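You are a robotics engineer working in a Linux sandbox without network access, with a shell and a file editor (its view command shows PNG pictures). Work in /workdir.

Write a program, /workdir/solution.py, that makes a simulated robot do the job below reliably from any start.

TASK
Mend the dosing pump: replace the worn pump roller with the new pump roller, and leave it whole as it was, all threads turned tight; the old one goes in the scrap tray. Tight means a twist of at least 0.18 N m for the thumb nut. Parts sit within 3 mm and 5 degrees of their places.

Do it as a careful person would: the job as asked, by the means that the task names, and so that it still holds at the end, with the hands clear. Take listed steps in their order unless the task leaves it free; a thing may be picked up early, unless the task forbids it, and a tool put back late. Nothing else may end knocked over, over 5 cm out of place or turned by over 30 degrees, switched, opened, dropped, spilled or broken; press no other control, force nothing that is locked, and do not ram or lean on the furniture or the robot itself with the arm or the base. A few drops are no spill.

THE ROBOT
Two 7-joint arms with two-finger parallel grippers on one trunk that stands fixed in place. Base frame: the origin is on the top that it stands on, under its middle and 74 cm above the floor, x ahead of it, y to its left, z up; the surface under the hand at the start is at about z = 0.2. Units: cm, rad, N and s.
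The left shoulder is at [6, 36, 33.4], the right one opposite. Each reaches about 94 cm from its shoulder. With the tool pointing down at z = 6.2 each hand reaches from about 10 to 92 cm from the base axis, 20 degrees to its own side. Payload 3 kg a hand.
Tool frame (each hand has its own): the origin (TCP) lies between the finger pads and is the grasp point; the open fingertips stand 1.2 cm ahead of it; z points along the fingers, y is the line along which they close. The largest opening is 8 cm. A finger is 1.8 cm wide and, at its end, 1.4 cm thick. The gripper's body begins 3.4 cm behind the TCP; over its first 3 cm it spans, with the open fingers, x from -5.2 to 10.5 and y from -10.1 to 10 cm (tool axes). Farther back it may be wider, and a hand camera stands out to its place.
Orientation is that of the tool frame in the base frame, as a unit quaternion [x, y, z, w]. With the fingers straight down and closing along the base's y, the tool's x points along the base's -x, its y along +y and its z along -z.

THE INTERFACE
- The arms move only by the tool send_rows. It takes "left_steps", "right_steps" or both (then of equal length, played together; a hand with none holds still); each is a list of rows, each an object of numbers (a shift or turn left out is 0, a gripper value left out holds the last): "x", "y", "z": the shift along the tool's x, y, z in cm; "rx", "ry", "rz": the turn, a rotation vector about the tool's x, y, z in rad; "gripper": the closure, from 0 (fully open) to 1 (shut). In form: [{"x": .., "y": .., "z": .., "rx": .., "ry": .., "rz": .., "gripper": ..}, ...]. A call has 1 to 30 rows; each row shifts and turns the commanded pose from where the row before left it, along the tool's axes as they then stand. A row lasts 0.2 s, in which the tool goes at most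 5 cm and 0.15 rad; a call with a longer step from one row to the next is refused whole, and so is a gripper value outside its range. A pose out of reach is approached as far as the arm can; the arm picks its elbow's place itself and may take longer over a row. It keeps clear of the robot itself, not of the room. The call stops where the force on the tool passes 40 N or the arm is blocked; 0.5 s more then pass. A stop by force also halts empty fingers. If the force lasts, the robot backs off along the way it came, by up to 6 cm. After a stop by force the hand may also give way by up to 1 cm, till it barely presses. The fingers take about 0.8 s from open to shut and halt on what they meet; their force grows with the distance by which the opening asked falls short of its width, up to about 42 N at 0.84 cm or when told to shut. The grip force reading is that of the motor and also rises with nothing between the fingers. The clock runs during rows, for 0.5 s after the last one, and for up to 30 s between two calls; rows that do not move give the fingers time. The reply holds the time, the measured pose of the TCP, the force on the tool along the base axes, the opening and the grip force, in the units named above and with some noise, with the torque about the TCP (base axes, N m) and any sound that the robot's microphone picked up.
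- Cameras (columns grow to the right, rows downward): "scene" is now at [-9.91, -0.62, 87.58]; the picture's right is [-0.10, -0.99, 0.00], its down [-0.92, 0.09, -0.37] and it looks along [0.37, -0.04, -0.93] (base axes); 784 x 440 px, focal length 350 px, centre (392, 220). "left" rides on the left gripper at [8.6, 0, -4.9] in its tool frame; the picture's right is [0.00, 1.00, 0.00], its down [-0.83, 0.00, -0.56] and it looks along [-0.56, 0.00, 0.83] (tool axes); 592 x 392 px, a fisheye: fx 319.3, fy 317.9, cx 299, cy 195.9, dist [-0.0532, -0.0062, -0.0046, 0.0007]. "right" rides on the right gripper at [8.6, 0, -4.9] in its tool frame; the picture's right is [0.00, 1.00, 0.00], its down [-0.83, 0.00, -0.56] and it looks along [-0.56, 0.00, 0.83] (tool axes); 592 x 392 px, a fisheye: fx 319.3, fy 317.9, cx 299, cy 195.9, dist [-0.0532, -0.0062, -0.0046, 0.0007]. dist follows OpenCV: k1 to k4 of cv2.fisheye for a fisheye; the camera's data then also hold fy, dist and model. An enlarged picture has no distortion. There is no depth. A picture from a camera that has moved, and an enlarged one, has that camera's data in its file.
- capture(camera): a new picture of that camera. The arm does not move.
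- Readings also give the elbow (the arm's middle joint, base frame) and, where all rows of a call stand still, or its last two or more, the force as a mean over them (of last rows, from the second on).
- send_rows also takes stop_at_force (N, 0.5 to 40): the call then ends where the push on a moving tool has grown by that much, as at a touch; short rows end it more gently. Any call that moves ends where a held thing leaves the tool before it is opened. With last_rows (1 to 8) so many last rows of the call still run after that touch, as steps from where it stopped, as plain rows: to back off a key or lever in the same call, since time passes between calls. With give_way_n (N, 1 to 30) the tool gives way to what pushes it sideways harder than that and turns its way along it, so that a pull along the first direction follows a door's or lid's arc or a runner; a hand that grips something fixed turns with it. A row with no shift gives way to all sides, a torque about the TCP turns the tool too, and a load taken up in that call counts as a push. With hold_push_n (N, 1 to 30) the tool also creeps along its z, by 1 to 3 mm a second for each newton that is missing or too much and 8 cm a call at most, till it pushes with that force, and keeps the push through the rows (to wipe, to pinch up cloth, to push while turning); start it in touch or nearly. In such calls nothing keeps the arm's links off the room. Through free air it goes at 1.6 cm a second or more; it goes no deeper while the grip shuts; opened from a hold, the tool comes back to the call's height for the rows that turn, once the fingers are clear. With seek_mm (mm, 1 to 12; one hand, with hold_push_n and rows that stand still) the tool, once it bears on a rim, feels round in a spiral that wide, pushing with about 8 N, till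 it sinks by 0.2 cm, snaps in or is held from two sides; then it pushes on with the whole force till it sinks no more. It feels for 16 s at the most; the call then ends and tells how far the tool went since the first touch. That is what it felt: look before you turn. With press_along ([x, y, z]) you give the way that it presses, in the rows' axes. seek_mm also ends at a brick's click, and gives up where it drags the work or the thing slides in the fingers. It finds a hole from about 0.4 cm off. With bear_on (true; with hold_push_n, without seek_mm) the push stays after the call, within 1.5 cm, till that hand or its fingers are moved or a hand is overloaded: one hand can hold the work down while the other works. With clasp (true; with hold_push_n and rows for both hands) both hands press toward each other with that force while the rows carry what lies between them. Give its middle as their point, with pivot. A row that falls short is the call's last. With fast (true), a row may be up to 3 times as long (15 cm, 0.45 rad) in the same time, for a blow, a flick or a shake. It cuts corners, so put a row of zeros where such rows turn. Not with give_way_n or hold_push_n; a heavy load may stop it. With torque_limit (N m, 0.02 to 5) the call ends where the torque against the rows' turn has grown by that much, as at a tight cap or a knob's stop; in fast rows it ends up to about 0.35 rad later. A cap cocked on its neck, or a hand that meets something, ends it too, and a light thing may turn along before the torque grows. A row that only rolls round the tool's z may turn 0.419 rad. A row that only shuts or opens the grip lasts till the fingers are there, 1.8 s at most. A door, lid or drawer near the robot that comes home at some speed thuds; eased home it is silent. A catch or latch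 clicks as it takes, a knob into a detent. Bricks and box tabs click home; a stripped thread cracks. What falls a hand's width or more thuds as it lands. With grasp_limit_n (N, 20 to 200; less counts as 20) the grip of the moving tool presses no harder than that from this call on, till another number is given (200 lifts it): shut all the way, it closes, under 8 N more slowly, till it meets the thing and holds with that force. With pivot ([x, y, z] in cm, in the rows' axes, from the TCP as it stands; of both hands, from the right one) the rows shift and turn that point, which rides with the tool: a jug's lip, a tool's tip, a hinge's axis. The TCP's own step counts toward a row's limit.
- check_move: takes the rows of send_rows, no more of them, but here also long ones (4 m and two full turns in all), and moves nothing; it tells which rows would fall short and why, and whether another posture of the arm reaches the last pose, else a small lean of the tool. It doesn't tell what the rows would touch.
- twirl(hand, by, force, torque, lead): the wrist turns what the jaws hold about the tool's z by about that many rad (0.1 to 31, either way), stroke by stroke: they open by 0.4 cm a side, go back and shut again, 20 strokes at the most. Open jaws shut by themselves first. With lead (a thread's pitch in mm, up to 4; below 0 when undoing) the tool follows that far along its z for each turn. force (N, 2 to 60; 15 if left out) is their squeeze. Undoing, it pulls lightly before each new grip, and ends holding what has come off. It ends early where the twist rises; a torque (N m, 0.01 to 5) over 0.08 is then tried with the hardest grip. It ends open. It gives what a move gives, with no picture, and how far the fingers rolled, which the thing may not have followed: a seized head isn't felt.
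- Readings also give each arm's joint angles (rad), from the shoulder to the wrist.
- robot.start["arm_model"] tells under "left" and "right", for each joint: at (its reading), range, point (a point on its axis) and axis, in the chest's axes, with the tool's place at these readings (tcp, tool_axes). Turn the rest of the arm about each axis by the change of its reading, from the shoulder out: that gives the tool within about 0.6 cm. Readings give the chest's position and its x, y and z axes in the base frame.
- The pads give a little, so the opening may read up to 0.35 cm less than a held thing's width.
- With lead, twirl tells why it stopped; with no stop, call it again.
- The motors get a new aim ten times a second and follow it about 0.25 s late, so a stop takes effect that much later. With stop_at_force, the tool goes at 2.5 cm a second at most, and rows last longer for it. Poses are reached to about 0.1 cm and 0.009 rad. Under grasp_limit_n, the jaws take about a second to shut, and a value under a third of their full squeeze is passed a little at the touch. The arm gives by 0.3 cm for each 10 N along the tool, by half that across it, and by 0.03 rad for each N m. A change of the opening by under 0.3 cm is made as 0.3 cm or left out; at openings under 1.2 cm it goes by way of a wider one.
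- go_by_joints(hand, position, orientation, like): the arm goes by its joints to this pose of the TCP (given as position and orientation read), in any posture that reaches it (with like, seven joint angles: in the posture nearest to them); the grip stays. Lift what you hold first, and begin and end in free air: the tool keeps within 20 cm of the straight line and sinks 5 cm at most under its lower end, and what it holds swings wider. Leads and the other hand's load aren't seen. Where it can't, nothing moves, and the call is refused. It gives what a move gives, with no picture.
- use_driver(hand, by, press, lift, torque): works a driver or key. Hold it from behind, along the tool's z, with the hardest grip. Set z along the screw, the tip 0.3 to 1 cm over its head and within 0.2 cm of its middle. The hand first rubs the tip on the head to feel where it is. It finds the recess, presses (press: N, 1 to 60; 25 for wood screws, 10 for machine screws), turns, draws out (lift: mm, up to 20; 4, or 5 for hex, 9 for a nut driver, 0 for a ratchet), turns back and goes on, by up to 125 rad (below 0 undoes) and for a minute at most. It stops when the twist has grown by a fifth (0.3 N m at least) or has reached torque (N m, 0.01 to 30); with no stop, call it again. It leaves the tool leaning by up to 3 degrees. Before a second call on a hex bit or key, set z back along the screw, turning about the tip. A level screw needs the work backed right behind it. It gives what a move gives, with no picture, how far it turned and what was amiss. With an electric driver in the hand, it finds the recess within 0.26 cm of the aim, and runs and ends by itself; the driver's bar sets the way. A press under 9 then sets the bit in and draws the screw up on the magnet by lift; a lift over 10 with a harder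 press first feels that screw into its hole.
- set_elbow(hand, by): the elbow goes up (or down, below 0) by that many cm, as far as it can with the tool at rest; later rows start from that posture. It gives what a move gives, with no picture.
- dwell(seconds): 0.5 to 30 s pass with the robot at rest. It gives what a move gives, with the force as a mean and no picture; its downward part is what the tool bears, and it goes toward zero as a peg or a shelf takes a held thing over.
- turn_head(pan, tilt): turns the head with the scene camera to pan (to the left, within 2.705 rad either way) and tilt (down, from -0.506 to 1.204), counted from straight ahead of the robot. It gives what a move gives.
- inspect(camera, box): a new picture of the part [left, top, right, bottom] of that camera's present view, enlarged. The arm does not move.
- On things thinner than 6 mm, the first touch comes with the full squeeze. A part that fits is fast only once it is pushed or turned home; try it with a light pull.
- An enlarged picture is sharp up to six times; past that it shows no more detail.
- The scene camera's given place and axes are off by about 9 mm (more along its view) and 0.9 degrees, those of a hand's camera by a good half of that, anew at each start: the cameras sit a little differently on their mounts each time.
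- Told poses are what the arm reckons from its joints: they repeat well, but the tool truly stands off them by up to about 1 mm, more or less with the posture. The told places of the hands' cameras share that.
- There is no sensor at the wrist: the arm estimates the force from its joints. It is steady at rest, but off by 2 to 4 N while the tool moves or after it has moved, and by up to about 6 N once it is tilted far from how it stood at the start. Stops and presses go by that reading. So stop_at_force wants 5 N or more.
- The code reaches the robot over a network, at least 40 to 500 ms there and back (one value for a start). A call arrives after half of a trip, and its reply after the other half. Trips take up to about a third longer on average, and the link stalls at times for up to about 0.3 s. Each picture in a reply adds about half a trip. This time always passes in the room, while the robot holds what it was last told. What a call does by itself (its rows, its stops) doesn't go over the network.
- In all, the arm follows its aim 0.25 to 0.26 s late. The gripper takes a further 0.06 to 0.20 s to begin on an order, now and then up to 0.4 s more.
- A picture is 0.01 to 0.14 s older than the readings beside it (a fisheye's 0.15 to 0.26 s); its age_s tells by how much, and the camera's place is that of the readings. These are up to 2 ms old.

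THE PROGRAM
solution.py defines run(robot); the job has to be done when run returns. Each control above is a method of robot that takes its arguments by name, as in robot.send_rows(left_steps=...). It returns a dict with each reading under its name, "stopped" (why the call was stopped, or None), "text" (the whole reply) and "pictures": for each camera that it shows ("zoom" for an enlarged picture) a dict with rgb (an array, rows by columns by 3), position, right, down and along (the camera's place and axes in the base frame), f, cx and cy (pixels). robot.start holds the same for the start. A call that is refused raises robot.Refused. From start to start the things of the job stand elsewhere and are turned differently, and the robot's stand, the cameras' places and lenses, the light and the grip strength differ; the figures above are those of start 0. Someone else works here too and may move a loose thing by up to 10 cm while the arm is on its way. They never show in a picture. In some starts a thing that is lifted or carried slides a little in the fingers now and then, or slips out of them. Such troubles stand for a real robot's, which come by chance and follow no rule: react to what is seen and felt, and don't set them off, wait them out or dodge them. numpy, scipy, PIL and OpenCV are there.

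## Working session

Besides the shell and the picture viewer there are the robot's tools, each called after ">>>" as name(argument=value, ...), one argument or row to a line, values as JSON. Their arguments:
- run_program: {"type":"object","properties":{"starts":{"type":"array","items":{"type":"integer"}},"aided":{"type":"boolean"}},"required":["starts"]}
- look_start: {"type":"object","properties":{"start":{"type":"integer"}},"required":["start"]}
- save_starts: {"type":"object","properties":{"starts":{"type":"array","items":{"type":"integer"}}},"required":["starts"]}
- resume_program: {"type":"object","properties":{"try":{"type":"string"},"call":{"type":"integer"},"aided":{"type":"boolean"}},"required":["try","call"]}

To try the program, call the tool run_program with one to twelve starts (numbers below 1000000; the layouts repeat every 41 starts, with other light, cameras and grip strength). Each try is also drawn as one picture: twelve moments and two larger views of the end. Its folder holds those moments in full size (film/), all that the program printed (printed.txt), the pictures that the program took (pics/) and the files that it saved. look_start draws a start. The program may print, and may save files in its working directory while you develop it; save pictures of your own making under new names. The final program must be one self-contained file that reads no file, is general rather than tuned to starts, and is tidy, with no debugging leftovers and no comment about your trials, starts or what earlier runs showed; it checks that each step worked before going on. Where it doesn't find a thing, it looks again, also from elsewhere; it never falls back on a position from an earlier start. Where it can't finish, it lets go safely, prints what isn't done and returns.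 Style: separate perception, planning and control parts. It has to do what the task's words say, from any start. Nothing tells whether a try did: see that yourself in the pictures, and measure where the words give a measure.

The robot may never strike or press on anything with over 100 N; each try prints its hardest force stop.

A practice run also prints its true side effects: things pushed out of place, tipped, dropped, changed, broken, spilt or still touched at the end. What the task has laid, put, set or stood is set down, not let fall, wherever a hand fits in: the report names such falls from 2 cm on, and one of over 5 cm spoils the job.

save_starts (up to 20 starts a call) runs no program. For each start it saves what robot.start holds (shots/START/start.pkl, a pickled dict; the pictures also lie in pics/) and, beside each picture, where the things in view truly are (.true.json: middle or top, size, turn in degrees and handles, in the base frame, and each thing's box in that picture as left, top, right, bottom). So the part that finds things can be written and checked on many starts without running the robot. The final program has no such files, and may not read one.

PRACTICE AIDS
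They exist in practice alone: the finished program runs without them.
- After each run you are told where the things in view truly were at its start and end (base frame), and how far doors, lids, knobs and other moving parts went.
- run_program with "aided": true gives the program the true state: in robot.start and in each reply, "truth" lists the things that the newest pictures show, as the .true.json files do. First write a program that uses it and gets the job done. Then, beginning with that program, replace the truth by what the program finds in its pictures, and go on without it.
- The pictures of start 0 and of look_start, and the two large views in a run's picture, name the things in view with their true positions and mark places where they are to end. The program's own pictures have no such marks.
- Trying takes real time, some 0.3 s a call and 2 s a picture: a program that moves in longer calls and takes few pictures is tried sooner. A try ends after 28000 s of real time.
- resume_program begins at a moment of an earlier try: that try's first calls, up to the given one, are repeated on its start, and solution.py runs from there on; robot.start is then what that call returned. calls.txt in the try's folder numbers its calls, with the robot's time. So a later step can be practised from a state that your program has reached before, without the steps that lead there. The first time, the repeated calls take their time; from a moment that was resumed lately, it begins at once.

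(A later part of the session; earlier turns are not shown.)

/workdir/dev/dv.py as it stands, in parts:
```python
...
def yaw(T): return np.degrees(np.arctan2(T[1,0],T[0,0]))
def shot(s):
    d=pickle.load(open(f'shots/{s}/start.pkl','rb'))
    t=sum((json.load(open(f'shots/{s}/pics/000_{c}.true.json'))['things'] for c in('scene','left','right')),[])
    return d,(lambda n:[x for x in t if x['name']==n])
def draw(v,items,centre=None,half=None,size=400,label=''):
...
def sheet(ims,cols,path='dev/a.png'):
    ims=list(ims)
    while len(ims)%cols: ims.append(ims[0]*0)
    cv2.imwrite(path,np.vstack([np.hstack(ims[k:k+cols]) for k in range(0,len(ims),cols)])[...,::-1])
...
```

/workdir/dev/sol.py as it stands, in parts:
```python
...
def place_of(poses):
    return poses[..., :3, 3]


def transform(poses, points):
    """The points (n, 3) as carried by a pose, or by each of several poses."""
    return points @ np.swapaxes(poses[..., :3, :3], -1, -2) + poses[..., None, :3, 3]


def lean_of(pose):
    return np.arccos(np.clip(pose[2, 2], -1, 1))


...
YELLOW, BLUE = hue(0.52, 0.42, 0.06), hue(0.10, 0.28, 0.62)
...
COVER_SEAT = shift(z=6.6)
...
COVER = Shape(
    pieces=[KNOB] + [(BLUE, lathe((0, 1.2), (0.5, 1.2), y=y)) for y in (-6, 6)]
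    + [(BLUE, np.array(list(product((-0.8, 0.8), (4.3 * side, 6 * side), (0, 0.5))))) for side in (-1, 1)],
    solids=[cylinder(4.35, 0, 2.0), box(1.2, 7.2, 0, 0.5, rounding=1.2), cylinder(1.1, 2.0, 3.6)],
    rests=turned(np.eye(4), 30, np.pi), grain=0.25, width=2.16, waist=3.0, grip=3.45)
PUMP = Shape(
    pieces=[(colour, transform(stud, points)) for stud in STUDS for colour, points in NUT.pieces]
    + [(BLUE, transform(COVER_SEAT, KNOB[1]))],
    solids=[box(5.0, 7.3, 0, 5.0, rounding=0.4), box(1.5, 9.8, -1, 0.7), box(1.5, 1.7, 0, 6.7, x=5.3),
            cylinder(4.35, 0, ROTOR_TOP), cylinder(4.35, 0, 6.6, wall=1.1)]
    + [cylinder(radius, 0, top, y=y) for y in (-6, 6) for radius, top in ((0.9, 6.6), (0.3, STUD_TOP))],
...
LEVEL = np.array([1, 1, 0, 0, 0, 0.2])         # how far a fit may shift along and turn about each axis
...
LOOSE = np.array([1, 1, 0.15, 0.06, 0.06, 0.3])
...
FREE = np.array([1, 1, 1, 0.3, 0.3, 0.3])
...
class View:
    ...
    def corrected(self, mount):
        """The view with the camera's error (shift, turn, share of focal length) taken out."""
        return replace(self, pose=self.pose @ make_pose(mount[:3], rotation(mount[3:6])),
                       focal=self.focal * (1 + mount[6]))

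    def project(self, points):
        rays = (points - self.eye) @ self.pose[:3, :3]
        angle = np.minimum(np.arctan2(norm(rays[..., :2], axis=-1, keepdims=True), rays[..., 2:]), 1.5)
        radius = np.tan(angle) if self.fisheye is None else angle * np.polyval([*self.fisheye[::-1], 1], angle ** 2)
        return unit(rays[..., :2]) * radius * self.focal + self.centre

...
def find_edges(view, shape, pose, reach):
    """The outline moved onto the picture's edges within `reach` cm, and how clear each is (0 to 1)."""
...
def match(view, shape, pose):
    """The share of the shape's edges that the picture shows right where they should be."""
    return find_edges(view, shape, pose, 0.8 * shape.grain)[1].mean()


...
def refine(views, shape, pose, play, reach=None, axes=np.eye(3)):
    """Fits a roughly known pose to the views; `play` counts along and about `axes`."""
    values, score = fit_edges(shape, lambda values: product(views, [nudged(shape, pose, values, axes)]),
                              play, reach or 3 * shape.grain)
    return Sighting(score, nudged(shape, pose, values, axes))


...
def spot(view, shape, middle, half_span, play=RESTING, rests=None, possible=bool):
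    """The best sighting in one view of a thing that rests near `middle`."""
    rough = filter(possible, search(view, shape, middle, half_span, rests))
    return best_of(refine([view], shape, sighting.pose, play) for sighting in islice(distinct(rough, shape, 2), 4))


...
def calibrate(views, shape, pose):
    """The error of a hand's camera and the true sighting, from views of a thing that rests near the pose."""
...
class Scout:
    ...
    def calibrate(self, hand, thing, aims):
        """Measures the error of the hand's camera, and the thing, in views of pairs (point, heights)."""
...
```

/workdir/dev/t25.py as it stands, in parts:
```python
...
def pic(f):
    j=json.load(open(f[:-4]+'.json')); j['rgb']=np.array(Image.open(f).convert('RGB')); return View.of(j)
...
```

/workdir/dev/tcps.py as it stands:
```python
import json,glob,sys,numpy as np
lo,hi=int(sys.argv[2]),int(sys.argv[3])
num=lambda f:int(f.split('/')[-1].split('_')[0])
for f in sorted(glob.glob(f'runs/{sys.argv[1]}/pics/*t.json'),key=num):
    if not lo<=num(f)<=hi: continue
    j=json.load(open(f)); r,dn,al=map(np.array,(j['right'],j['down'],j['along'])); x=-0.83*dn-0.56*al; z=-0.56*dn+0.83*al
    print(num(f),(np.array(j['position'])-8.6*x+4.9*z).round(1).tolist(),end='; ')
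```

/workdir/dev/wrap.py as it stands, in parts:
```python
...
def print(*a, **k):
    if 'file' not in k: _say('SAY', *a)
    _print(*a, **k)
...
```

```bash
cd /workdir && sed -n 1,400p src/5_control.py
```

```text
# ======================================================================================================
# Control
# ======================================================================================================

TOUCH = 6.0                                    # N, the lightest push that the arm tells from its own noise
TIGHTENING = 0.3                               # N m, safely over the 0.18 N m that count as tight
PITCH = 1.0                                    # mm
MOST_TURNS = 15                                # more than a stud's thread has
LEAD_IN = 0.35                                 # a nut slides further than this onto a stud before its thread begins
ATTEMPTS = 10
CLOSE_LOOK, WIDE_LOOK = (7.0, 4.5, 2.7), (20.0, 15.0, 11.0)  # heights of the TCP over what is looked at, best first
SEEN, GLIMPSED = 0.5, 0.3                      # the least scores of a thing in plain view, and of one half hidden


class Setback(Exception):
    """A step has not worked."""


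class Refusal(Setback):
    """The robot has refused a call, and nothing has moved."""


class Slip(Exception):
    """A thing has left the jaws; whatever was being done with it has to begin anew."""


class Hand:
    """One arm with its gripper and its camera."""

    def __init__(self, robot, side):
        self.robot, self.side, self.readings = robot, side, robot.start
        self.arm = Arm(robot.start, side)
        self.camera = inv(self.pose) @ View.of(robot.start["pictures"][side]).pose
        self.mount = None                      # the camera's error, once it is measured
        self.load = self.held = None           # the thing in the jaws, and its pose in the tool frame
        self.load_width = 0.0
        self.missed = np.zeros((0, 7))         # postures that it has failed to get to

    def reading(self, name):
        return np.array(self.readings[f"{self.side}_{name}"])

    @property
    def pose(self):
        return make_pose(self.reading("position"), Rotation.from_quat(self.reading("orientation")).as_matrix())

    @property
    def posture(self):
        return self.reading("joint angles")

    @property
    def width(self):
        return float(self.reading("width"))

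    def is_at(self, posture, within=np.inf):
        """Whether the tool is where the posture has it, with elbow and wrist `within` so many rad of it."""
        error = inv(self.arm.tool(posture[None])[0]) @ self.pose
        return (norm(place_of(error)) < 0.5 and norm(rotation_vector(error)) < 0.06
                and np.abs(self.posture - posture)[3:].max() < within)

    def balls(self):
        """The whole arm as it stands, as an obstacle."""
        middles, radii = self.arm.balls(self.posture[None], hand_balls(self.width))
        return np.concatenate([self.arm.trunk, np.column_stack([middles[0], radii])]) + [0, 0, 0, ARM_MARGIN]

    def call(self, control, **arguments):
        """Runs a control and returns why it stopped, or "". Notices when the load is gone."""
        try:
            self.readings = getattr(self.robot, control)(**arguments)
        except self.robot.Refused as refusal:
            raise Refusal(f"the robot refused {control}: {refusal}") from None
        stopped = self.readings["stopped"] or ""
        if self.load and ("left the tool" in stopped or self.width < 0.5 * self.load_width):
            lost, self.load = self.load, None
            lost.last = self.pose @ self.held
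            self.open(lost.shape.width + FINGER_ROOM)
            raise Slip(f"the {lost.name} has slipped out of the fingers")
        return stopped

    def send(self, rows, **options):
        return self.call("send_rows", **{f"{self.side}_steps": rows}, **options)

    def paced(self, poses, pace):
        """The way from here through the poses, cut into steps that fit a row and go `pace` cm at most."""
        poses = np.array([self.pose, *poses])
        steps = inv(poses[:-1]) @ poses[1:]
        lengths = np.maximum(norm(place_of(steps), axis=1) / pace, norm(rotation_vector(steps), axis=1) / 0.13)
        way = np.append(0, np.cumsum(lengths + 1e-6))
        at = np.linspace(0, way[-1], int(way[-1]) + 2)[1:]
        return make_pose(interp1d(way, place_of(poses), axis=0)(at),
                         Slerp(way, Rotation.from_matrix(poses[:, :3, :3]))(at).as_matrix())

    def rows(self, poses):
        steps = inv(np.array([self.pose, *poses[:-1]])) @ poses
        return [dict(zip(("x", "y", "z", "rx", "ry", "rz"), step))
                for step in np.hstack([place_of(steps), rotation_vector(steps)]).tolist()]

    def can_follow(self, poses):
        sparse = poses[np.unique(np.linspace(0, len(poses) - 1, 30).astype(int))]
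        try:
            return "fall short" not in self.robot.check_move(**{f"{self.side}_steps": self.rows(sparse)})["text"]
        except self.robot.Refused:
            return False

    def follow(self, poses, pace=2.0, **options):
        """Moves the tool through the poses and returns why it stopped short, or ""."""
        poses = self.paced(poses, pace)
        for first in range(0, len(poses), 30):
            stopped = self.send(self.rows(poses[first:first + 30]), **options)
            if stopped:
                return stopped
        return ""

    def move(self, *poses, pace=2.0, **options):
        """Moves the tool through free air."""
        stopped = self.follow(poses, pace, **options)
        if stopped:
            raise Setback(f"the {self.side} hand was stopped: {stopped}")

    def align(self, pose):
        """Moves the tool to a nearby pose, gently and as exactly as it can."""
        for _ in range(3):
            self.move(pose, pace=0.5, stop_at_force=2 * TOUCH)
            if norm(place_of(self.pose - pose) * [1, 1, 0.3]) < 0.07:
                return
        if norm(place_of(self.pose) - place_of(pose)) > 0.25:
            raise Setback(f"the {self.side} hand does not get to its place")

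    def rise_to(self, height):
        self.move(raised(self.pose, max(height - self.pose[2, 3], 0.5)), pace=0.5, stop_at_force=35)

    def swing(self, posture):
        """Goes to a nearby posture by the joints, or by rows along the same way if that is refused."""
        poses = self.arm.tool(between(self.posture, posture, 0.1))
        try:
            stopped = self.call("go_by_joints", hand=self.side, position=place_of(poses[-1]).tolist(),
                                orientation=Rotation.from_matrix(poses[-1, :3, :3]).as_quat().tolist(),
                                like=posture.tolist())
        except Refusal:
            stopped = self.follow(poses) if self.can_follow(poses) else "it finds no way"
        if stopped:
            raise Setback(f"the {self.side} arm was stopped: {stopped}")

    def open(self, opening):
        for _ in range(3):
            if not self.send([{"gripper": 1 - opening / 8}, {}]) and self.width > opening - 0.4:
                return
        raise Setback(f"the {self.side} hand does not open")

    def close(self):
        self.send([{"gripper": 1.0}, {}], grasp_limit_n=200)

    def carry(self, thing, pose):
        self.load, self.held, self.load_width = thing, inv(self.pose) @ pose, self.width
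        thing.pose = None

    def let_go(self):
        self.load.pose = self.load.last = self.pose @ self.held
        self.load = None

    def release(self):
        self.let_go()
        self.open(self.load_width + FINGER_ROOM)

    def twirl(self, way, travel, **options):
        """Turns a nut on (way 1) or off (-1), stroke by stroke, and returns how that ended.

        The hand follows the nut along the thread for `travel` cm at most.
        """
        start, turns = place_of(self.pose), 0.0
        while turns < MOST_TURNS:
            stroke = float(max(self.arm.free_roll(self.posture, way), 0.3))
            stopped = self.call("twirl", hand=self.side, by=way * stroke, force=25, lead=way * PITCH, **options)
            if "no room" in stopped or "blocked" in stopped:
                self.missed = np.vstack([self.missed, self.posture])
            if stopped:
                return stopped
            turns += stroke / (2 * np.pi)
            self.send([{"rz": float(-way * self.arm.free_roll(self.posture, -way) / 12)}] * 12)
            self.align(make_pose(start - way * min(turns * PITCH / 10, travel) * UP, self.pose[:3, :3]))
        return ""

    def picture(self):
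        """What the camera shows once the arm has come to rest, with its error taken out if that is known."""
        self.call("dwell", seconds=0.5)
        picture = self.robot.capture(camera=self.side)["pictures"][self.side]
        view = replace(View.of(picture), pose=self.pose @ self.camera)
        return view if self.mount is None else view.corrected(self.mount)


class Mover:
    """Takes either hand from place to place, clear of the things and of the other arm."""

    def __init__(self, robot, scene):
        self.scene = scene
        self.hands = [Hand(robot, "right"), Hand(robot, "left")]  # the one that works on the pump comes first
        self.random = np.random.default_rng(0)

    def other(self, hand):
        return self.hands[self.hands[0] is hand]

    def obstacles(self, without=None):
        return self.scene.obstacles(np.concatenate([hand.balls() for hand in self.hands]), without)

    def planner(self, hand, without=None):
        balls = hand_balls(hand.width, hand.load and hand.load.shape, hand.held)
        obstacles = self.scene.obstacles(self.other(hand).balls(), without)
        return Planner(hand.arm, hand.posture, balls, obstacles, hand.missed)

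    def travel(self, hand, posture, by_joints=False):
        """Takes the arm to the posture: in straight lines if they are free, else by its joints."""
        missed, hand.missed = hand.missed, np.vstack([hand.missed, posture])
        poses = None if by_joints else self.planner(hand).straight_way(posture)
        if poses is not None and hand.can_follow(poses):
            hand.move(*poses)
        if not hand.is_at(posture, 0.4):
            rises = (4, 10, 60) if hand.load else (60,)
            ways = (self.planner(hand).joint_way(posture, rise, self.random) for rise in rises)
            for step in next(filter(None, ways), []):
                hand.swing(step)
        if not hand.is_at(posture):
            raise Setback(f"the {hand.side} arm finds no free way")
        hand.missed = missed

    def clear_the_way(self, hand, point):
        """Takes this hand's arm away from the space over the point."""
        posture = self.planner(hand).out_of_the_way(point)
        if posture is not None:
            self.travel(hand, posture, by_joints=True)

    def clear_the_view(self, point):
        for hand in reversed(self.hands):
            if not hand.load:
                self.clear_the_way(hand, point)

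    def choose_hand(self):
        """Puts first the hand that reaches both nuts with the least strain and stretch."""
        def strain(arm, stud):
            poses = stud @ shift(z=NUT.grip + HOVER) @ SPINS[::2] @ FINGERS_DOWN
            return (arm.strain(np.concatenate([arm.postures(pose) for pose in poses])).min(initial=np.inf)
                    + max(norm((place_of(stud) - arm.shoulder)[:2]) - EASY_REACH, 0))
        self.hands.sort(key=lambda hand: max(strain(hand.arm, stud) for stud in self.scene.pump.pose @ STUDS))

    def withdraw(self, hand):
        if place_of(hand.pose)[2] < 30:
            x, y, _ = place_of(hand.pose) - hand.arm.shoulder
            self.travel(hand, REST_POSTURE + np.arctan2(y, x) * hand.arm.axes[0, 2] * np.eye(7)[0])


class Scout:
    """Takes the cameras to where they are needed and keeps the scene up to date."""

    def __init__(self, robot, scene, mover):
        self.robot, self.scene, self.mover = robot, scene, mover
        self.head_view = View.of(robot.start["pictures"]["scene"])
        self.head_error = np.zeros(3)

    def face(self, point):
        x, y, z = point - self.head_view.eye
        self.robot.turn_head(pan=float(np.clip(np.arctan2(y, x), -2.7, 2.7)),
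                             tilt=float(min(np.arctan2(-z, np.hypot(x, y)), 1.2)))
        self.robot.dwell(seconds=0.5)
        self.head_view = View.of(self.robot.capture(camera="scene")["pictures"]["scene"])

    def overview(self, point, half_span):
        """An enlarged view from the head of the bench round the point."""
        size = np.array(self.head_view.rgb.shape[1::-1])
        half = size * min(half_span * self.head_view.focal[0] / norm(point - self.head_view.eye) / size[1], 0.5)
        middle = np.clip(self.head_view.project(point + self.head_error), half, size - half)
        corners = np.concatenate([middle - half, middle + half]).astype(int).tolist()
        view = View.of(self.robot.inspect(camera="scene", box=corners)["pictures"]["zoom"])
        return replace(view, pose=make_pose(-self.head_error) @ view.pose)

    def viewpoint(self, hand, point, heights, without=None, unlike=()):
        self.scene.examined = max(self.scene.examined, norm((point - self.scene.middle)[:2]) + 18)
        self.mover.clear_the_way(self.mover.other(hand), point)
        return self.mover.planner(hand, without).viewpoint(point, heights, [view.eye for view in unlike])

    def look(self, hand, point, heights, without=None, unlike=()):
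        """Takes the hand to where its camera sees the point, and returns the view."""
        stance = self.viewpoint(hand, point, heights, without, unlike)
        if stance is None:
            raise Setback(f"the {hand.side} hand cannot look at {np.round(point)}")
        self.mover.travel(hand, stance.posture)
        return hand.picture()

    def find_pump(self):
        """Finds the pump, and the leaflet that faces it, from the head."""
        ahead = np.array([35, 0, BENCH])
        for attempt, aside in enumerate((0, 40, -40, 0, 40, -40)):
            if attempt > 2:
                self.mover.clear_the_view(ahead + [0, aside, 0])
            if attempt > 0:
                self.face(ahead + [0, aside, 0])
            for rough in islice(distinct(search(self.head_view, PUMP, ahead, 75), PUMP), 3):
                pump = spot(self.overview(place_of(rough.pose), 16), PUMP, place_of(rough.pose), 3, LEVEL)
                if pump.score > SEEN:
                    self.note_pump(pump.pose)
                    self.mover.choose_hand()
                    return self.find_leaflet()
        raise Setback("the pump is not to be seen")

    def note_pump(self, pose):
        self.scene.pump.pose, self.scene.cover.pose = pose, pose @ COVER_SEAT
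        self.scene.rotor = [cylinder(PIN_CIRCLE + 1, 0, ROTOR_TOP + 2.2).moved(pose)]
        for nut, stud in zip(self.scene.nuts, STUDS):
            nut.pose = pose @ stud

    def find_leaflet(self):
        def faces_pump(sighting):
            return place_of(inv(sighting.pose) @ self.scene.pump.pose)[0] < -6

        self.mover.clear_the_view(self.scene.middle)
        self.face(self.scene.middle)
        leaflet = spot(self.head_view, LEAFLET, self.scene.middle, 28, LEVEL, possible=faces_pump)
        if leaflet.pose is None:
            raise Setback("it is not to be seen where the leaflet stands")
        self.scene.leaflet.pose = leaflet.pose

    def glance_round(self):
        """Notes roughly where the head sees the tray and the new roller."""
        views = [(self.overview(point, 16), point) for point in round_about(self.scene.middle)]
        for thing in (self.scene.tray, self.scene.new_roller):
            sightings = (each for view, point in views for each in self.sightings(view, thing, point, 18))
            thing.pose = best_of(each for each in sightings if is_promising(each, thing.shape, self.scene.middle)).pose

    def calibrate(self, hand, thing, aims):
        """Measures the error of the hand's camera, and the thing, in views of pairs (point, heights)."""
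        views = []
        for point, heights in aims:
            views.append(self.look(hand, point, heights, unlike=views))
        mount, sighting = calibrate(views, thing.shape, thing.pose)
        if sighting.score < SEEN:
            raise Setback(f"the views of the {thing.name} do not agree")
        hand.mount, thing.pose = mount, sighting.pose
        return [view.corrected(mount) for view in views]

    def measure_pump(self):
        """Measures the pump with the hand that, by this measure, suits it best; returns that hand's views."""
        scene, (hand, other) = self.scene, self.mover.hands
        knob, *nuts = (thing.shape.top_at(thing.pose) for thing in [scene.cover, *scene.nuts])
        aims = [(knob, CLOSE_LOOK), (knob, CLOSE_LOOK)] + [(point, CLOSE_LOOK[-1:]) for point in (*nuts, knob)]
        views = self.calibrate(hand, scene.pump, aims)
        self.note_pump(scene.pump.pose)
        if other.mount is None:
            self.mover.choose_hand()
        return views if self.mover.hands[0] is hand else self.measure_pump()

    def survey_pump(self):
        """Measures the pump, the leaflet and the bare bench round them from close by."""
        scene, views = self.scene, self.measure_pump()
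        from_head = spot(self.head_view, PUMP, scene.middle, 5, LEVEL)
        if from_head.score > SEEN:
            self.head_error = place_of(from_head.pose) - scene.middle
        scene.leaflet.pose = refine_leaflet(views, make_pose(-self.head_error) @ scene.leaflet.pose)
        views.append(replace(self.head_view, pose=make_pose(-self.head_error) @ self.head_view.pose))
        scene.clutter = coloured_points(views[-1], scene.middle, 35)
        scene.spots = (scene.middle + grid(27, 1.5)).reshape(-1, 3)
        obstacles = self.mover.obstacles()
        scene.bare = np.max([bare_radius(view, scene.spots) * obstacles.in_sight(scene.spots, view.eye)
                             for view in views], 0)

    def sightings(self, view, thing, point, half_span):
        """The poses near the point, on the bench or on the pump, at which a fresh view may show the thing."""
        shape = thing.shape
        obstacles = self.mover.obstacles(without=thing)
        rough = search(view, shape, on_bench(point), half_span)
        if shape is not TRAY and thing.last is not None and norm(on_bench(point) - self.scene.middle) < half_span + 7:
            over = on_bench(point) if half_span < 8 else self.scene.middle
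            for level in (ROTOR_TOP, COVER_SEAT[2, 3] + 0.3, COVER_SEAT[2, 3] + 2):
                rough += search(view, shape, over + level * UP, min(half_span, 8))

        def possible(sighting):
            return (obstacles.in_sight(shape.top_at(sighting.pose), view.eye) and obstacles.admit(shape, sighting.pose)
                    and (shape is not NEW_ROLLER or is_white(view, shape, sighting.pose)))

        rough = filter(possible, distinct(best_first(rough), shape, 3))
        return best_first(filter(possible, (refine([view], shape, each.pose, LOOSE) for each in islice(rough, 12))))

    def examine(self, hand, thing, guess):
        """Looks at a likely pose from two sides; if the thing is there, notes its exact pose."""
        shape, thing.pose = thing.shape, guess
        if hand.mount is None:
            self.calibrate(hand, thing, [(shape.top_at(guess), CLOSE_LOOK)] * 4)
        first = self.look(hand, shape.top_at(thing.pose), CLOSE_LOOK, thing)
        likely = self.sightings(first, thing, shape.top_at(thing.pose), 3)[:3]
        likely.append(refine([first], shape, thing.pose, LOOSE))
        if best_of(likely).score < GLIMPSED:
            return False
        thing.pose = best_of(likely).pose
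        views = [first, self.look(hand, shape.top_at(thing.pose), CLOSE_LOOK, thing, unlike=[first])]
        likely = [refine(views, shape, sighting.pose, FREE, 0.8) for sighting in likely]
        best = best_of(likely)
        if best.score < shape.sure or np.sin(lean_of(best.pose)) > 0.08:
            best = fit_askew(views, shape, likely)
        if (best.score < shape.sure or min(match(view, shape, best.pose) for view in views) < GLIMPSED
                or not self.mover.obstacles(without=thing).admit(shape, best.pose)):
            return False
        thing.pose = thing.last = settled(views, shape, best.pose, guess if thing.last is None else thing.last)
        return True
```

```bash
cd /workdir && sed -n 400,800p src/5_control.py
```

```text
    def wider_looks(self, near):
        """Views of the bench round a point, each with the point that it is aimed at."""
        hand = self.mover.hands[0]
        yield hand.picture(), near
        with suppress(Setback):
            yield self.look(hand, near + 2 * UP, WIDE_LOOK), near
        with suppress(Setback):
            self.mover.clear_the_view(near)
        for point in round_about(near):
            yield self.overview(point, 16), point
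        in_sight = partial(self.mover.obstacles().in_sight, eyes=self.head_view.eye)
        for point in sorted(round_about(near)[1:], key=lambda point: in_sight(point + lathe((0, 6))).sum()):
            with suppress(Setback):
                yield self.look(hand, point + 2 * UP, WIDE_LOOK), point

    def guesses(self, thing):
        """Poses at which the thing may be: where it was, then what ever wider looks turn up, the faint ones last."""
        if thing.pose is not None:
            yield thing.pose
        faint = []
        near = self.scene.middle if thing.last is None else on_bench(place_of(thing.last))
        for view, point in self.wider_looks(near):
            for sighting in islice(distinct(self.sightings(view, thing, point, 18), thing.shape), 2):
                if is_promising(sighting, thing.shape, near):
                    yield sighting.pose
                elif sighting.score > GLIMPSED:
                    faint.append(sighting)
        yield from (sighting.pose for sighting in islice(distinct(best_first(faint), thing.shape), 4))

    def locate(self, thing):
        """Finds the thing and measures its pose from close by."""
        tried = []
        for guess in self.guesses(thing):
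            top = thing.shape.top_at(guess)
            hands = (hand for hand in self.mover.hands if self.viewpoint(hand, top, CLOSE_LOOK, thing))
            hand = next(hands, None) if sum(norm(top - before) < 1.5 for before in tried) < 2 else None
            with suppress(Setback):
                if hand and self.examine(hand, thing, guess):
                    return
            tried.append(top)
            thing.pose = None
        raise Setback(f"the {thing.name} is not to be found")

    def find_worn_roller(self):
        """Finds the worn roller in the open pump, and returns the seat that it stands on."""
        scene, roller = self.scene, self.scene.worn_roller
        view = self.look(self.mover.hands[0], scene.middle + (ROTOR_TOP + 2.3) * UP, CLOSE_LOOK)
        sighting = spot(view, roller.shape, scene.middle + ROTOR_TOP * UP, 3, LEVEL, [np.eye(4)])
        if sighting.score < SEEN or abs(norm((place_of(sighting.pose) - scene.middle)[:2]) - PIN_CIRCLE) > 0.4:
            raise Setback("no worn roller is to be seen in the pump")
        others = [make_pose(scene.middle) @ spin @ make_pose(-scene.middle) @ sighting.pose for spin in SPINS[8::8]]
        scene.rotor = [roller.shape.solids[0].moved(pose) for pose in others] + [PIN.moved(sighting.pose)]
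        roller.pose = sighting.pose
        self.locate(roller)
        return make_pose(np.append(place_of(roller.pose)[:2], BENCH + ROTOR_TOP))

    def keep_track(self):
        """Looks from the head whether things on the bench have been moved."""
        for thing in self.scene.loose:
            if thing.pose is None or place_of(thing.pose)[2] > 2 or thing is self.scene.worn_roller:
                continue
            rim = thing.shape.top_at(thing.pose) + lathe((0, 2))[::6]
            if self.mover.obstacles(without=thing).in_sight(rim, self.head_view.eye).all():
                view = self.overview(place_of(thing.pose), 14)
                if refine([view], thing.shape, thing.pose, LEVEL, 0.8).score < GLIMPSED:
                    sighting = best_of(self.sightings(view, thing, place_of(thing.pose), 11))
                    if sighting.score > thing.shape.sure:
                        thing.pose = sighting.pose

    def confirm(self, hand, thing):
        """Makes sure that the thing below the hand is still where it was measured; returns the small difference."""
        sighting = refine([hand.picture()], thing.shape, thing.pose, LEVEL)
        offset = thing.shape.middle_at(sighting.pose) - thing.shape.middle_at(thing.pose)
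        if sighting.score < GLIMPSED or norm(offset) > 0.3:
            raise Setback(f"the {thing.name} is no longer where it was")
        return offset

    def check_load(self, hand):
        """Measures how the load sits in the jaws."""
        view, shape = hand.picture(), hand.load.shape
        slid, swivelled = (best_of(refine([view], shape, hand.pose @ hand.held, play, reach, hand.pose[:3, :3])
                                   for reach in (0.3, 0.8)) for play in (SLID, SWIVELLED))
        sighting = swivelled if swivelled.score > slid.score + 0.12 else slid
        if sighting.score > GLIMPSED:
            hand.held = inv(hand.pose) @ sighting.pose


class Aside:
    """A goal for a thing: any free place on the bench."""

    def __init__(self, scout, lying=False):
        self.scout, self.scene, self.mover, self.lying = scout, scout.scene, scout.mover, lying

    def prepare(self):
        self.scout.keep_track()

    def suits(self, held):
        return True

    def places(self, thing):
        """The places from which the hand that works on the pump can take the thing further."""
        main, other = self.mover.hands
        obstacles = self.scene.obstacles(other.arm.trunk + [0, 0, 0, 3], thing)
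        planner = replace(self.mover.planner(main), obstacles=obstacles)
        onward, balls = onward_grips(thing.shape, self.lying), hand_balls(thing.shape.width + FINGER_ROOM)
        frames = Places([], [])
        for point, cost in islice(self.scene.free_spots(thing, obstacles, [main.arm, other.arm]), 16):
            for frame in make_pose(point) @ (SPINS[::2] if self.lying else SPINS[:1]):
                stance = planner.stance(frame @ onward, balls, HOVER, 0.1, choice=1)
                if stance:
                    frames.poses.append(frame)
                    frames.costs.append(cost + stance.cost / 2)
        return obstacles.roomy(thing.shape, spread_over(frames, attitudes(thing.shape, self.lying)))

    def put(self, hand, pose):
        """Lowers the load until the ground bears it, and lets go."""
        tool = pose @ inv(hand.held)
        if hand.follow([raised(tool, 1.5)], pace=0.5, stop_at_force=2 * TOUCH):
            self.scene.give_up_spot(place_of(pose))
            raise Setback(f"something is in the way of the {hand.load.name} as it is lowered")
        if not hand.follow([raised(tool, -1.5)], pace=0.1, stop_at_force=TOUCH):
            raise Setback(f"nothing bears the {hand.load.name}")
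        hand.release()

    def reached(self, thing):
        return thing.shape.middle_at(thing.pose)[2] < 3 and not self.scene.in_tray(thing)


class IntoTray(Aside):
    """A goal for a thing: the floor of the scrap tray."""

    def prepare(self):
        self.scout.locate(self.scene.tray)

    def places(self, thing):
        offsets = grid(1.5, 1.5).reshape(-1, 3)
        frames = Places([self.scene.tray.pose @ make_pose(offset + TRAY_FLOOR * UP) for offset in offsets],
                        norm(offsets, axis=1))
        lying = spread_over(Places(SPINS[::2], np.ones(12)), attitudes(thing.shape, lying=True))
        return spread_over(frames, Places(*map(np.concatenate, zip(attitudes(thing.shape), lying))))

    def reached(self, thing):
        if self.scene.in_tray(thing):
            self.scout.locate(self.scene.tray)
        return self.scene.in_tray(thing)


class OntoSeat:
    """A goal for a thing: a seat on the pump, with pins or studs `depth` cm long that go into the thing."""

    def __init__(self, scout, seat, depth):
        self.scout, self.seat, self.depth = scout, seat, depth

    def prepare(self):
        pass

    def suits(self, held):
        return lean_of(held @ FINGERS_DOWN) < 0.3

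    def places(self, thing):
        poses = self.seat @ symmetries(thing.shape)[:len(SPINS)]
        return Places(poses, np.zeros(len(poses)))

    def slide_on(self, hand, pose, enough):
        """Slides the load down until it is no more than `enough` cm over its seat, feeling for the hole if need be."""
        def gap():
            return place_of(hand.pose @ hand.held - pose)[2]

        hand.align(shift(z=self.depth + 0.5) @ pose @ inv(hand.held))
        self.scout.check_load(hand)
        if not self.suits(hand.held):
            raise Setback(f"the {hand.load.name} has shifted in the jaws")
        hand.align(shift(z=self.depth + 0.25) @ pose @ inv(hand.held))
        hand.follow([shift(z=-0.4) @ pose @ inv(hand.held)], pace=0.1, stop_at_force=TOUCH)
        if gap() > enough:
            hand.send([{}] * 5, hold_push_n=15, seek_mm=3, press_along=(-hand.pose[2, :3]).tolist())
        if gap() > enough:
            raise Setback(f"the {hand.load.name} does not go onto its seat")

    def put(self, hand, pose):
        self.slide_on(hand, pose, 0.25)
        hand.release()

    def reached(self, thing):
        error = inv(self.seat) @ thing.pose
        return (norm(place_of(error)) < 0.25 and lean_of(error) < 0.07
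                and (thing.shape is not COVER or abs(error[0, 1]) < 0.05))


class OntoStud(OntoSeat):
    """A goal for a nut: screwed down tight on a stud."""

    def __init__(self, scout, seat):
        super().__init__(scout, seat, BENCH + STUD_TOP - seat[2, 3])
        self.tight = False

    def suits(self, held):
        return lean_of(held @ FINGERS_DOWN) < 0.07 and norm(place_of(held)[:2]) < 0.2

    def put(self, hand, pose):
        self.slide_on(hand, pose, self.depth - LEAD_IN)
        travel = place_of(hand.pose @ hand.held - pose)[2]
        hand.let_go()
        try:
            self.tight = "torque asked" in hand.twirl(1, travel, torque=TIGHTENING)
        finally:
            hand.open(NUT.width + FINGER_ROOM)

    def reached(self, thing):
        return self.tight and super().reached(thing)


class Fitter:
    """Moves things to their goals, and checks each time that they are there."""

    def __init__(self, scout):
        self.scout, self.scene, self.mover = scout, scout.scene, scout.mover

    def halfway(self, thing):
        """The goals for a thing that has to be gripped anew, best first."""
        return [Aside(self.scout)] + [Aside(self.scout, lying=True)] * (thing.shape is not COVER)

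    def bring(self, thing, goal):
        for attempt in range(ATTEMPTS):
            try:
                hand = next((hand for hand in self.mover.hands if hand.load is thing), None)
                if hand:
                    self.put(hand, self.halfway(hand.load))
                    continue
                self.scout.locate(thing)
                if goal.reached(thing):
                    return
                self.put(*self.pick(thing, goal, either_hand=attempt > 2))
            except (Setback, Slip) as setback:
                print(f"Trying again, as {setback}.")
        raise Setback(f"the {thing.name} could not be brought to its place")

    def plan_pick(self, hand, thing, goal):
        """A stance to take the thing with a grip that also lets it be put at the goal, and the grip's width."""
        planner, places = self.mover.planner(hand, thing), goal.places(thing)
        choice = grips(thing.shape)[:1] if self.scene.screwed_on(thing) else grips(thing.shape)
        for sway, (grip, width) in product(sways(thing), choice):
            if goal.suits(inv(grip)):
                balls = hand_balls(width + FINGER_ROOM)
                stance = planner.stance(thing.pose @ symmetries(thing.shape) @ grip @ sway, balls, HOVER)
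                if stance and planner.stance(places.poses @ grip, balls, HOVER, costs=places.costs):
                    return stance, grip, width
        return None

    def pick(self, thing, goal, either_hand):
        """Takes the thing up. Returns the hand, and the goals that are open to it, best first.

        Unless `either_hand` may take it to the goal, the second hand only passes it on to the first.
        """
        goals, hands = [goal, *self.halfway(thing)], self.mover.hands
        direct = product(hands if either_hand else hands[:1], [0])
        for hand, first in [*direct, *product(hands, range(1, len(goals)))]:
            self.mover.clear_the_way(self.mover.other(hand), place_of(thing.pose))
            plan = self.plan_pick(hand, thing, goals[first])
            if plan and hand is hands[1] and self.scout.examine(hand, thing, thing.pose):
                plan = self.plan_pick(hand, thing, goals[first])
            if plan:
                self.take(hand, thing, *plan)
                return hand, goals[first:]
        raise Setback(f"no hand can get at the {thing.name}")

    def take(self, hand, thing, stance, grip, width):
        hand.open(width + FINGER_ROOM)
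        self.mover.travel(hand, stance.posture)
        tool = make_pose(self.scout.confirm(hand, thing)) @ stance.pose
        try:
            hand.align(raised(tool, 1.5))
            hand.align(tool)
            if self.scene.screwed_on(thing):
                if "come off" not in hand.twirl(-1, STUD_TOP - STUDS[0][2, 3]):
                    raise Setback(f"the {thing.name} does not come off")
                tool = hand.pose
            hand.close()
            if not thing.shape.width - 0.45 < hand.width < width + 0.25:
                raise Setback(f"the jaws have missed the {thing.name}")
        except Setback:
            hand.open(width + FINGER_ROOM)
            hand.rise_to(stance.pose[2, 3] + HOVER)
            raise
        hand.carry(thing, tool @ inv(grip))
        self.scout.check_load(hand)
        hand.rise_to(stance.pose[2, 3] + HOVER)
        self.scout.check_load(hand)

    def put(self, hand, goals):
        """Puts the load at the first of the goals that can be reached as it is held, and returns that goal."""
        thing = hand.load
        for goal in (goal for goal in goals if goal.suits(hand.held)):
            goal.prepare()
            places, balls = goal.places(thing), hand_balls(hand.width + FINGER_ROOM)
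            stance = self.mover.planner(hand).stance(places.poses @ inv(hand.held), balls, HOVER, -0.2, places.costs)
            if stance:
                pose = stance.pose @ hand.held
                self.mover.travel(hand, stance.posture)
                self.scout.check_load(hand)
                try:
                    goal.put(hand, pose)
                finally:
                    hand.rise_to(stance.pose[2, 3] + HOVER)
                return goal
        raise Setback(f"there is no way to put the {thing.name} down")

    def let_go(self):
        """Puts down whatever is still held, as gently as can be."""
        for hand in self.mover.hands:
            with suppress(Setback, Slip):
                if hand.load:
                    self.put(hand, self.halfway(hand.load))
            with suppress(Setback, Slip):
                if hand.load:
                    hand.follow([shift(z=-hand.pose[2, 3]) @ hand.pose], pace=0.3, stop_at_force=TOUCH)
                    hand.release()


class Repair:
    """The job, step by step."""

    def __init__(self, robot):
        self.scene = Scene()
        self.mover = Mover(robot, self.scene)
        self.scout = Scout(robot, self.scene, self.mover)
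        self.fitter = Fitter(self.scout)
        self.pin = None                        # the seat of the roller that is changed

    def look_round(self):
        persist(self.scout.find_pump)
        self.scout.glance_round()
        persist(self.scout.survey_pump)
        persist(self.scout.locate, self.scene.tray)
        persist(self.scout.locate, self.scene.new_roller)

    def take_off_the_nuts(self):
        for nut in self.scene.nuts:
            self.fitter.bring(nut, Aside(self.scout))

    def take_off_the_cover(self):
        self.fitter.bring(self.scene.cover, Aside(self.scout))

    def scrap_the_worn_roller(self):
        self.pin = persist(self.scout.find_worn_roller)
        self.fitter.bring(self.scene.worn_roller, IntoTray(self.scout))

    def fit_the_new_roller(self):
        self.fitter.bring(self.scene.new_roller, OntoSeat(self.scout, self.pin, NEW_ROLLER.height))

    def put_the_cover_back(self):
        seat = self.scene.pump.pose @ COVER_SEAT
        self.fitter.bring(self.scene.cover, OntoSeat(self.scout, seat, STUD_TOP - COVER_SEAT[2, 3]))

    def screw_the_nuts_tight(self):
        for nut, stud in zip(self.scene.nuts, STUDS):
            self.fitter.bring(nut, OntoStud(self.scout, self.scene.pump.pose @ stud))

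    def check_the_scrap_tray(self):
        self.fitter.bring(self.scene.worn_roller, IntoTray(self.scout))

    def carry_out(self):
        steps = [self.look_round, self.take_off_the_nuts, self.take_off_the_cover, self.scrap_the_worn_roller,
                 self.fit_the_new_roller, self.put_the_cover_back, self.screw_the_nuts_tight, self.check_the_scrap_tray]
        try:
            while steps:
                steps[0]()
                print(f"Done: {title(steps.pop(0))}.")
        except Exception as trouble:           # whatever it is, the hands still have to let go and get clear
            print(f"Giving up, as {trouble}.")
            print(f"Not done: {', '.join(map(title, steps))}.")
        self.fitter.let_go()
        for hand in self.mover.hands:
            with suppress(Setback, Slip):
                self.mover.withdraw(hand)


def title(step):
    return step.__name__.replace("_", " ")


def persist(step, *arguments):
    """Runs a step, and again if it meets a setback."""
    for _ in range(4):
        try:
            return step(*arguments)
        except Setback as setback:
            print(f"Trying again, as {setback}.")
    return step(*arguments)


def run(robot):
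    Repair(robot).carry_out()
```

```bash
cd /workdir && cat dev/t25.py | head -60; cat dev/dv.py; cat dev/ed.py; cat dev/build.sh; python3 dev/tcps.py 023_start100 0 280
```

```text
from dv import *
from PIL import Image
def pic(f):
    j=json.load(open(f[:-4]+'.json')); j['rgb']=np.array(Image.open(f).convert('RGB')); return View.of(j)
def plain(flat,shown):
    shares=(flat+20)/(flat+20).sum(-1,keepdims=True)
    shares=cv2.blur(shares,(3,3))
    return shown&(norm((shares-np.median(shares[shown&is_grey(flat)],0))*[1,2,1],axis=-1)<0.07)
if __name__=='__main__':
  ims=[]
  for d in sorted(glob.glob('runs/019_start*')+glob.glob('runs/020_start*')+['runs/016_start29']):
    s=int(d.split('start')[1]); c=shot(s%41)[1]('pump cover')[0]; mid=np.array([*c['centre'][:2],.2])
    v=pic(sorted(glob.glob(d+'/pics/*scene.png'))[-1]); flat=v.from_above(mid,35,.25).rgb; shown=v.shows(mid+grid(35,.25))
    m=plain(flat,shown); im=np.uint8(flat).copy(); im[~m]=im[~m]*0.5+[120,0,120]
    cv2.putText(im,str(s),(4,16),0,0.5,(255,255,0),2); ims.append(im)
  sheet(ims,6)
import sys,json,pickle,time,glob; sys.path.insert(0,'dev')
from sol import *
np.set_printoptions(precision=2,suppress=True,linewidth=170)
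def yaw(T): return np.degrees(np.arctan2(T[1,0],T[0,0]))
def shot(s):
    d=pickle.load(open(f'shots/{s}/start.pkl','rb'))
    t=sum((json.load(open(f'shots/{s}/pics/000_{c}.true.json'))['things'] for c in('scene','left','right')),[])
    return d,(lambda n:[x for x in t if x['name']==n])
def draw(v,items,centre=None,half=None,size=400,label=''):
    if centre is None:
        px=v.project(transform(items[0][1],items[0][0].points)); centre=(px.min(0)+px.max(0))/2; half=half or np.ptp(px,axis=0).max()*0.75
    k=size/2/half; M=np.array([[k,0,size/2-k*centre[0]],[0,k,size/2-k*centre[1]]])
    im=np.uint8(cv2.warpAffine(v.rgb,M,(size,size),flags=cv2.INTER_CUBIC).clip(0,255)).copy()
    for (sh,T),col in zip(items,[(255,0,255),(0,255,0),(0,255,255),(255,128,0)]*9):
        for p in outline(v,sh,T).pixels: cv2.circle(im,tuple(np.rint(M@[*p,1]).astype(int).tolist()),1,col,-1)
    cv2.putText(im,str(label),(4,16),0,0.5,(255,0,0),2)
    return im
def sheet(ims,cols,path='dev/a.png'):
    ims=list(ims)
    while len(ims)%cols: ims.append(ims[0]*0)
    cv2.imwrite(path,np.vstack([np.hstack(ims[k:k+cols]) for k in range(0,len(ims),cols)])[...,::-1])
def tr(e,name):
    t=e['truth']; t=t['things'] if isinstance(t,dict) else t
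    return [x for x in t if x['name']==name]
def load(run):
    L=pickle.load(open(glob.glob(f'runs/{run}*/log.pkl')[0] if '_' not in str(run) else f'runs/{run}/log.pkl','rb'))
    return L
def view(e,raw=False,L=None):
    p=dict(e['pic']); p['rgb']=cv2.imdecode(p['png'],1); v=View.of(p)
    if raw: return v
    if e['cam']=='scene': return replace(v,pose=make_pose(-e['head_error'])@v.pose)
    m=(L[-1] if L else e)['mount'][e['cam']]
    return v if m is None else v.corrected(m)
def edit(p,*pairs):
    s=open(p).read()
    for pair in pairs:
        if len(pair)==2:
            a,b=pair; assert s.count(a)>=1,('missing',a); s=s.replace(a,b)
        else:
            a,z,b=pair; i=s.index(a); j=s.index(z,i) if z else len(s); s=s[:i]+b+s[j:]
    open(p,'w').write(s)
G,M,V,P,C=['/workdir/src/'+n+'.py' for n in('1_geometry','2_models','3_perception','4_planning','5_control')]
cd /workdir; cat src/[1-5]_*.py > dev/sol.py
if [ "$1" = final ]; then cp dev/sol.py solution.py; elif [ "$1" = dev ]; then cat dev/sol.py dev/wrap.py $2 > solution.py; fi
python -m pyflakes dev/sol.py 2>/dev/null || python -m py_compile dev/sol.py
0 [42.1, 52.4, 37.2]; 0 [52.8, -3.7, 39.2]; 32 [25.6, 10.1, 17.5]; 37 [25.6, 10.0, 17.4]; 41 [25.5, 15.9, 13.7]; 46 [25.5, 4.0, 13.6]; 51 [25.6, 10.0, 13.2]; 64 [16.1, -2.3, 9.4]; 69 [16.6, -2.3, 9.6]; 74 [13.9, 11.7, 9.5]; 79 [14.2, 12.4, 9.3]; 83 [26.1, 16.5, 17.9]; 88 [26.0, 16.6, 18.0]; 94 [26.0, 16.5, 13.7]; 152 [25.9, 16.5, 11.6]; 155 [25.9, 16.5, 13.7]; 161 [29.0, 27.0, 6.5]; 172 [29.1, 27.0, 10.8]; 176 [28.9, 27.1, 11.0]; 180 [26.1, 4.7, 18.0]; 185 [26.0, 4.5, 18.0]; 190 [26.1, 4.6, 13.6]; 235 [26.0, 4.4, 11.5]; 238 [25.9, 4.5, 13.6]; 245 [30.6, -6.1, 6.5]; 255 [30.5, -6.0, 10.9]; 260 [30.5, -6.0, 10.9]; 264 [26.0, 10.6, 17.4]; 268 [26.1, 10.6, 17.5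]; 271 [26.1, 10.6, 17.5]; 
```

```bash
cd /workdir && sh dev/build.sh && ls runs/023_start100/pics | head -80 | tr '\n' ' ' && cat > dev/t30.py <<'EOF'
from t25 import *
d='runs/023_start100/pics/'
P=lambda n: pic(glob.glob(d+'%03d_*.png'%n)[0])
c=shot(100%41)[1]('pump cover')[0]; print(c)
mid=np.array([*c['centre'][:2],.2])
vs=[P(n) for n in(32,37,41,46,51)]
s=spot(vs[0],PUMP,mid,3,LEVEL); print(s.score)
m,s=calibrate(vs,PUMP,s.pose); print(m,s.score,place_of(s.pose),yaw(s.pose))
pose=s.pose@COVER_SEAT
views=[P(n).corrected(m) for n in(264,268)]
print([match(v,COVER,pose) for v in views])
r=refine(views[:1],COVER,pose,LOOSE); print(r.score,place_of(r.pose-pose),lean_of(r.pose))
r=refine(views,COVER,r.pose,FREE,.8); print(r.score,place_of(r.pose-pose),lean_of(r.pose),[match(v,COVER,r.pose) for v in views])
ims=[]
for v in views:
    ims.append(draw(v,[(COVER,pose)],size=600))
    px=v.project(transform(pose,COVER.points)); centre=(px.min(0)+px.max(0))/2; half=np.ptp(px,axis=0).max()*0.75
    b=replace(v,rgb=np.repeat(255*BLUE(v.rgb)[...,None],3,-1))
    im=draw(b,[],centre,half,600); k=300/half
    e,cl=find_edges(v,COVER,pose,.2)
    for p,q in zip(e.pixels,cl): cv2.circle(im,tuple(np.rint((p-centre)*k+300).astype(int).tolist()),2,(int(255*(1-q)),int(255*q),0),-1)
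    ims.append(im)
sheet(ims,2)
EOF
python3 dev/t30.py
```

```text
000_left.json 000_left.png 000_right.json 000_right.png 000_scene.json 000_scene.png 001_zoom.json 001_zoom.png 011_scene.json 011_scene.png 012_zoom.json 012_zoom.png 014_zoom.json 014_zoom.png 015_zoom.json 015_zoom.png 016_zoom.json 016_zoom.png 017_zoom.json 017_zoom.png 018_zoom.json 018_zoom.png 019_zoom.json 019_zoom.png 032_right.json 032_right.png 037_right.json 037_right.png 041_right.json 041_right.png 046_right.json 046_right.png 051_right.json 051_right.png 064_right.json 064_right.png 069_right.json 069_right.png 074_right.json 074_right.png 079_right.json 079_right.png 083_right.json 083_right.png 088_right.json 088_right.png 094_right.json 094_right.png 152_right.json 152_right.png 155_right.json 155_right.png 156_zoom.json 156_zoom.png 157_zoom.json 157_zoom.png 161_right.json 161_right.png 172_right.json 172_right.png 176_right.json 176_right.png 180_right.json 180_right.png 185_right.json 185_right.png 190_right.json 190_right.png 235_right.json 235_right.png 238_right.json 238_right.png 239_zoom.json 239_zoom.png 240_zoom.json 240_zoom.png 241_zoom.json 241_zoom.png 245_right.json 245_right.png {'name': 'pump cover', 'centre': [26.0, 10.5, 8.6], 'size': [14.4, 8.7, 3.6], 'yaw': -90.0, 'tilt': 0, 'foot_top_z': [6.8, 10.4], 'box': [359, 227, 409, 256]}
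0.41501403
[-0.22 -0.08  1.3  -0.    0.    0.   -0.  ] 0.82868844 [26.04 10.55  0.2 ] -0.038144700743014175
[np.float32(0.5874184), np.float32(0.4296479)]
0.5551836 [-0.05  0.02 -0.06] 0.009765434810716258
0.5000609 [-0.01  0.04 -0.02] 0.009124409032280921 [np.float32(0.57380277), np.float32(0.4263191)]
```

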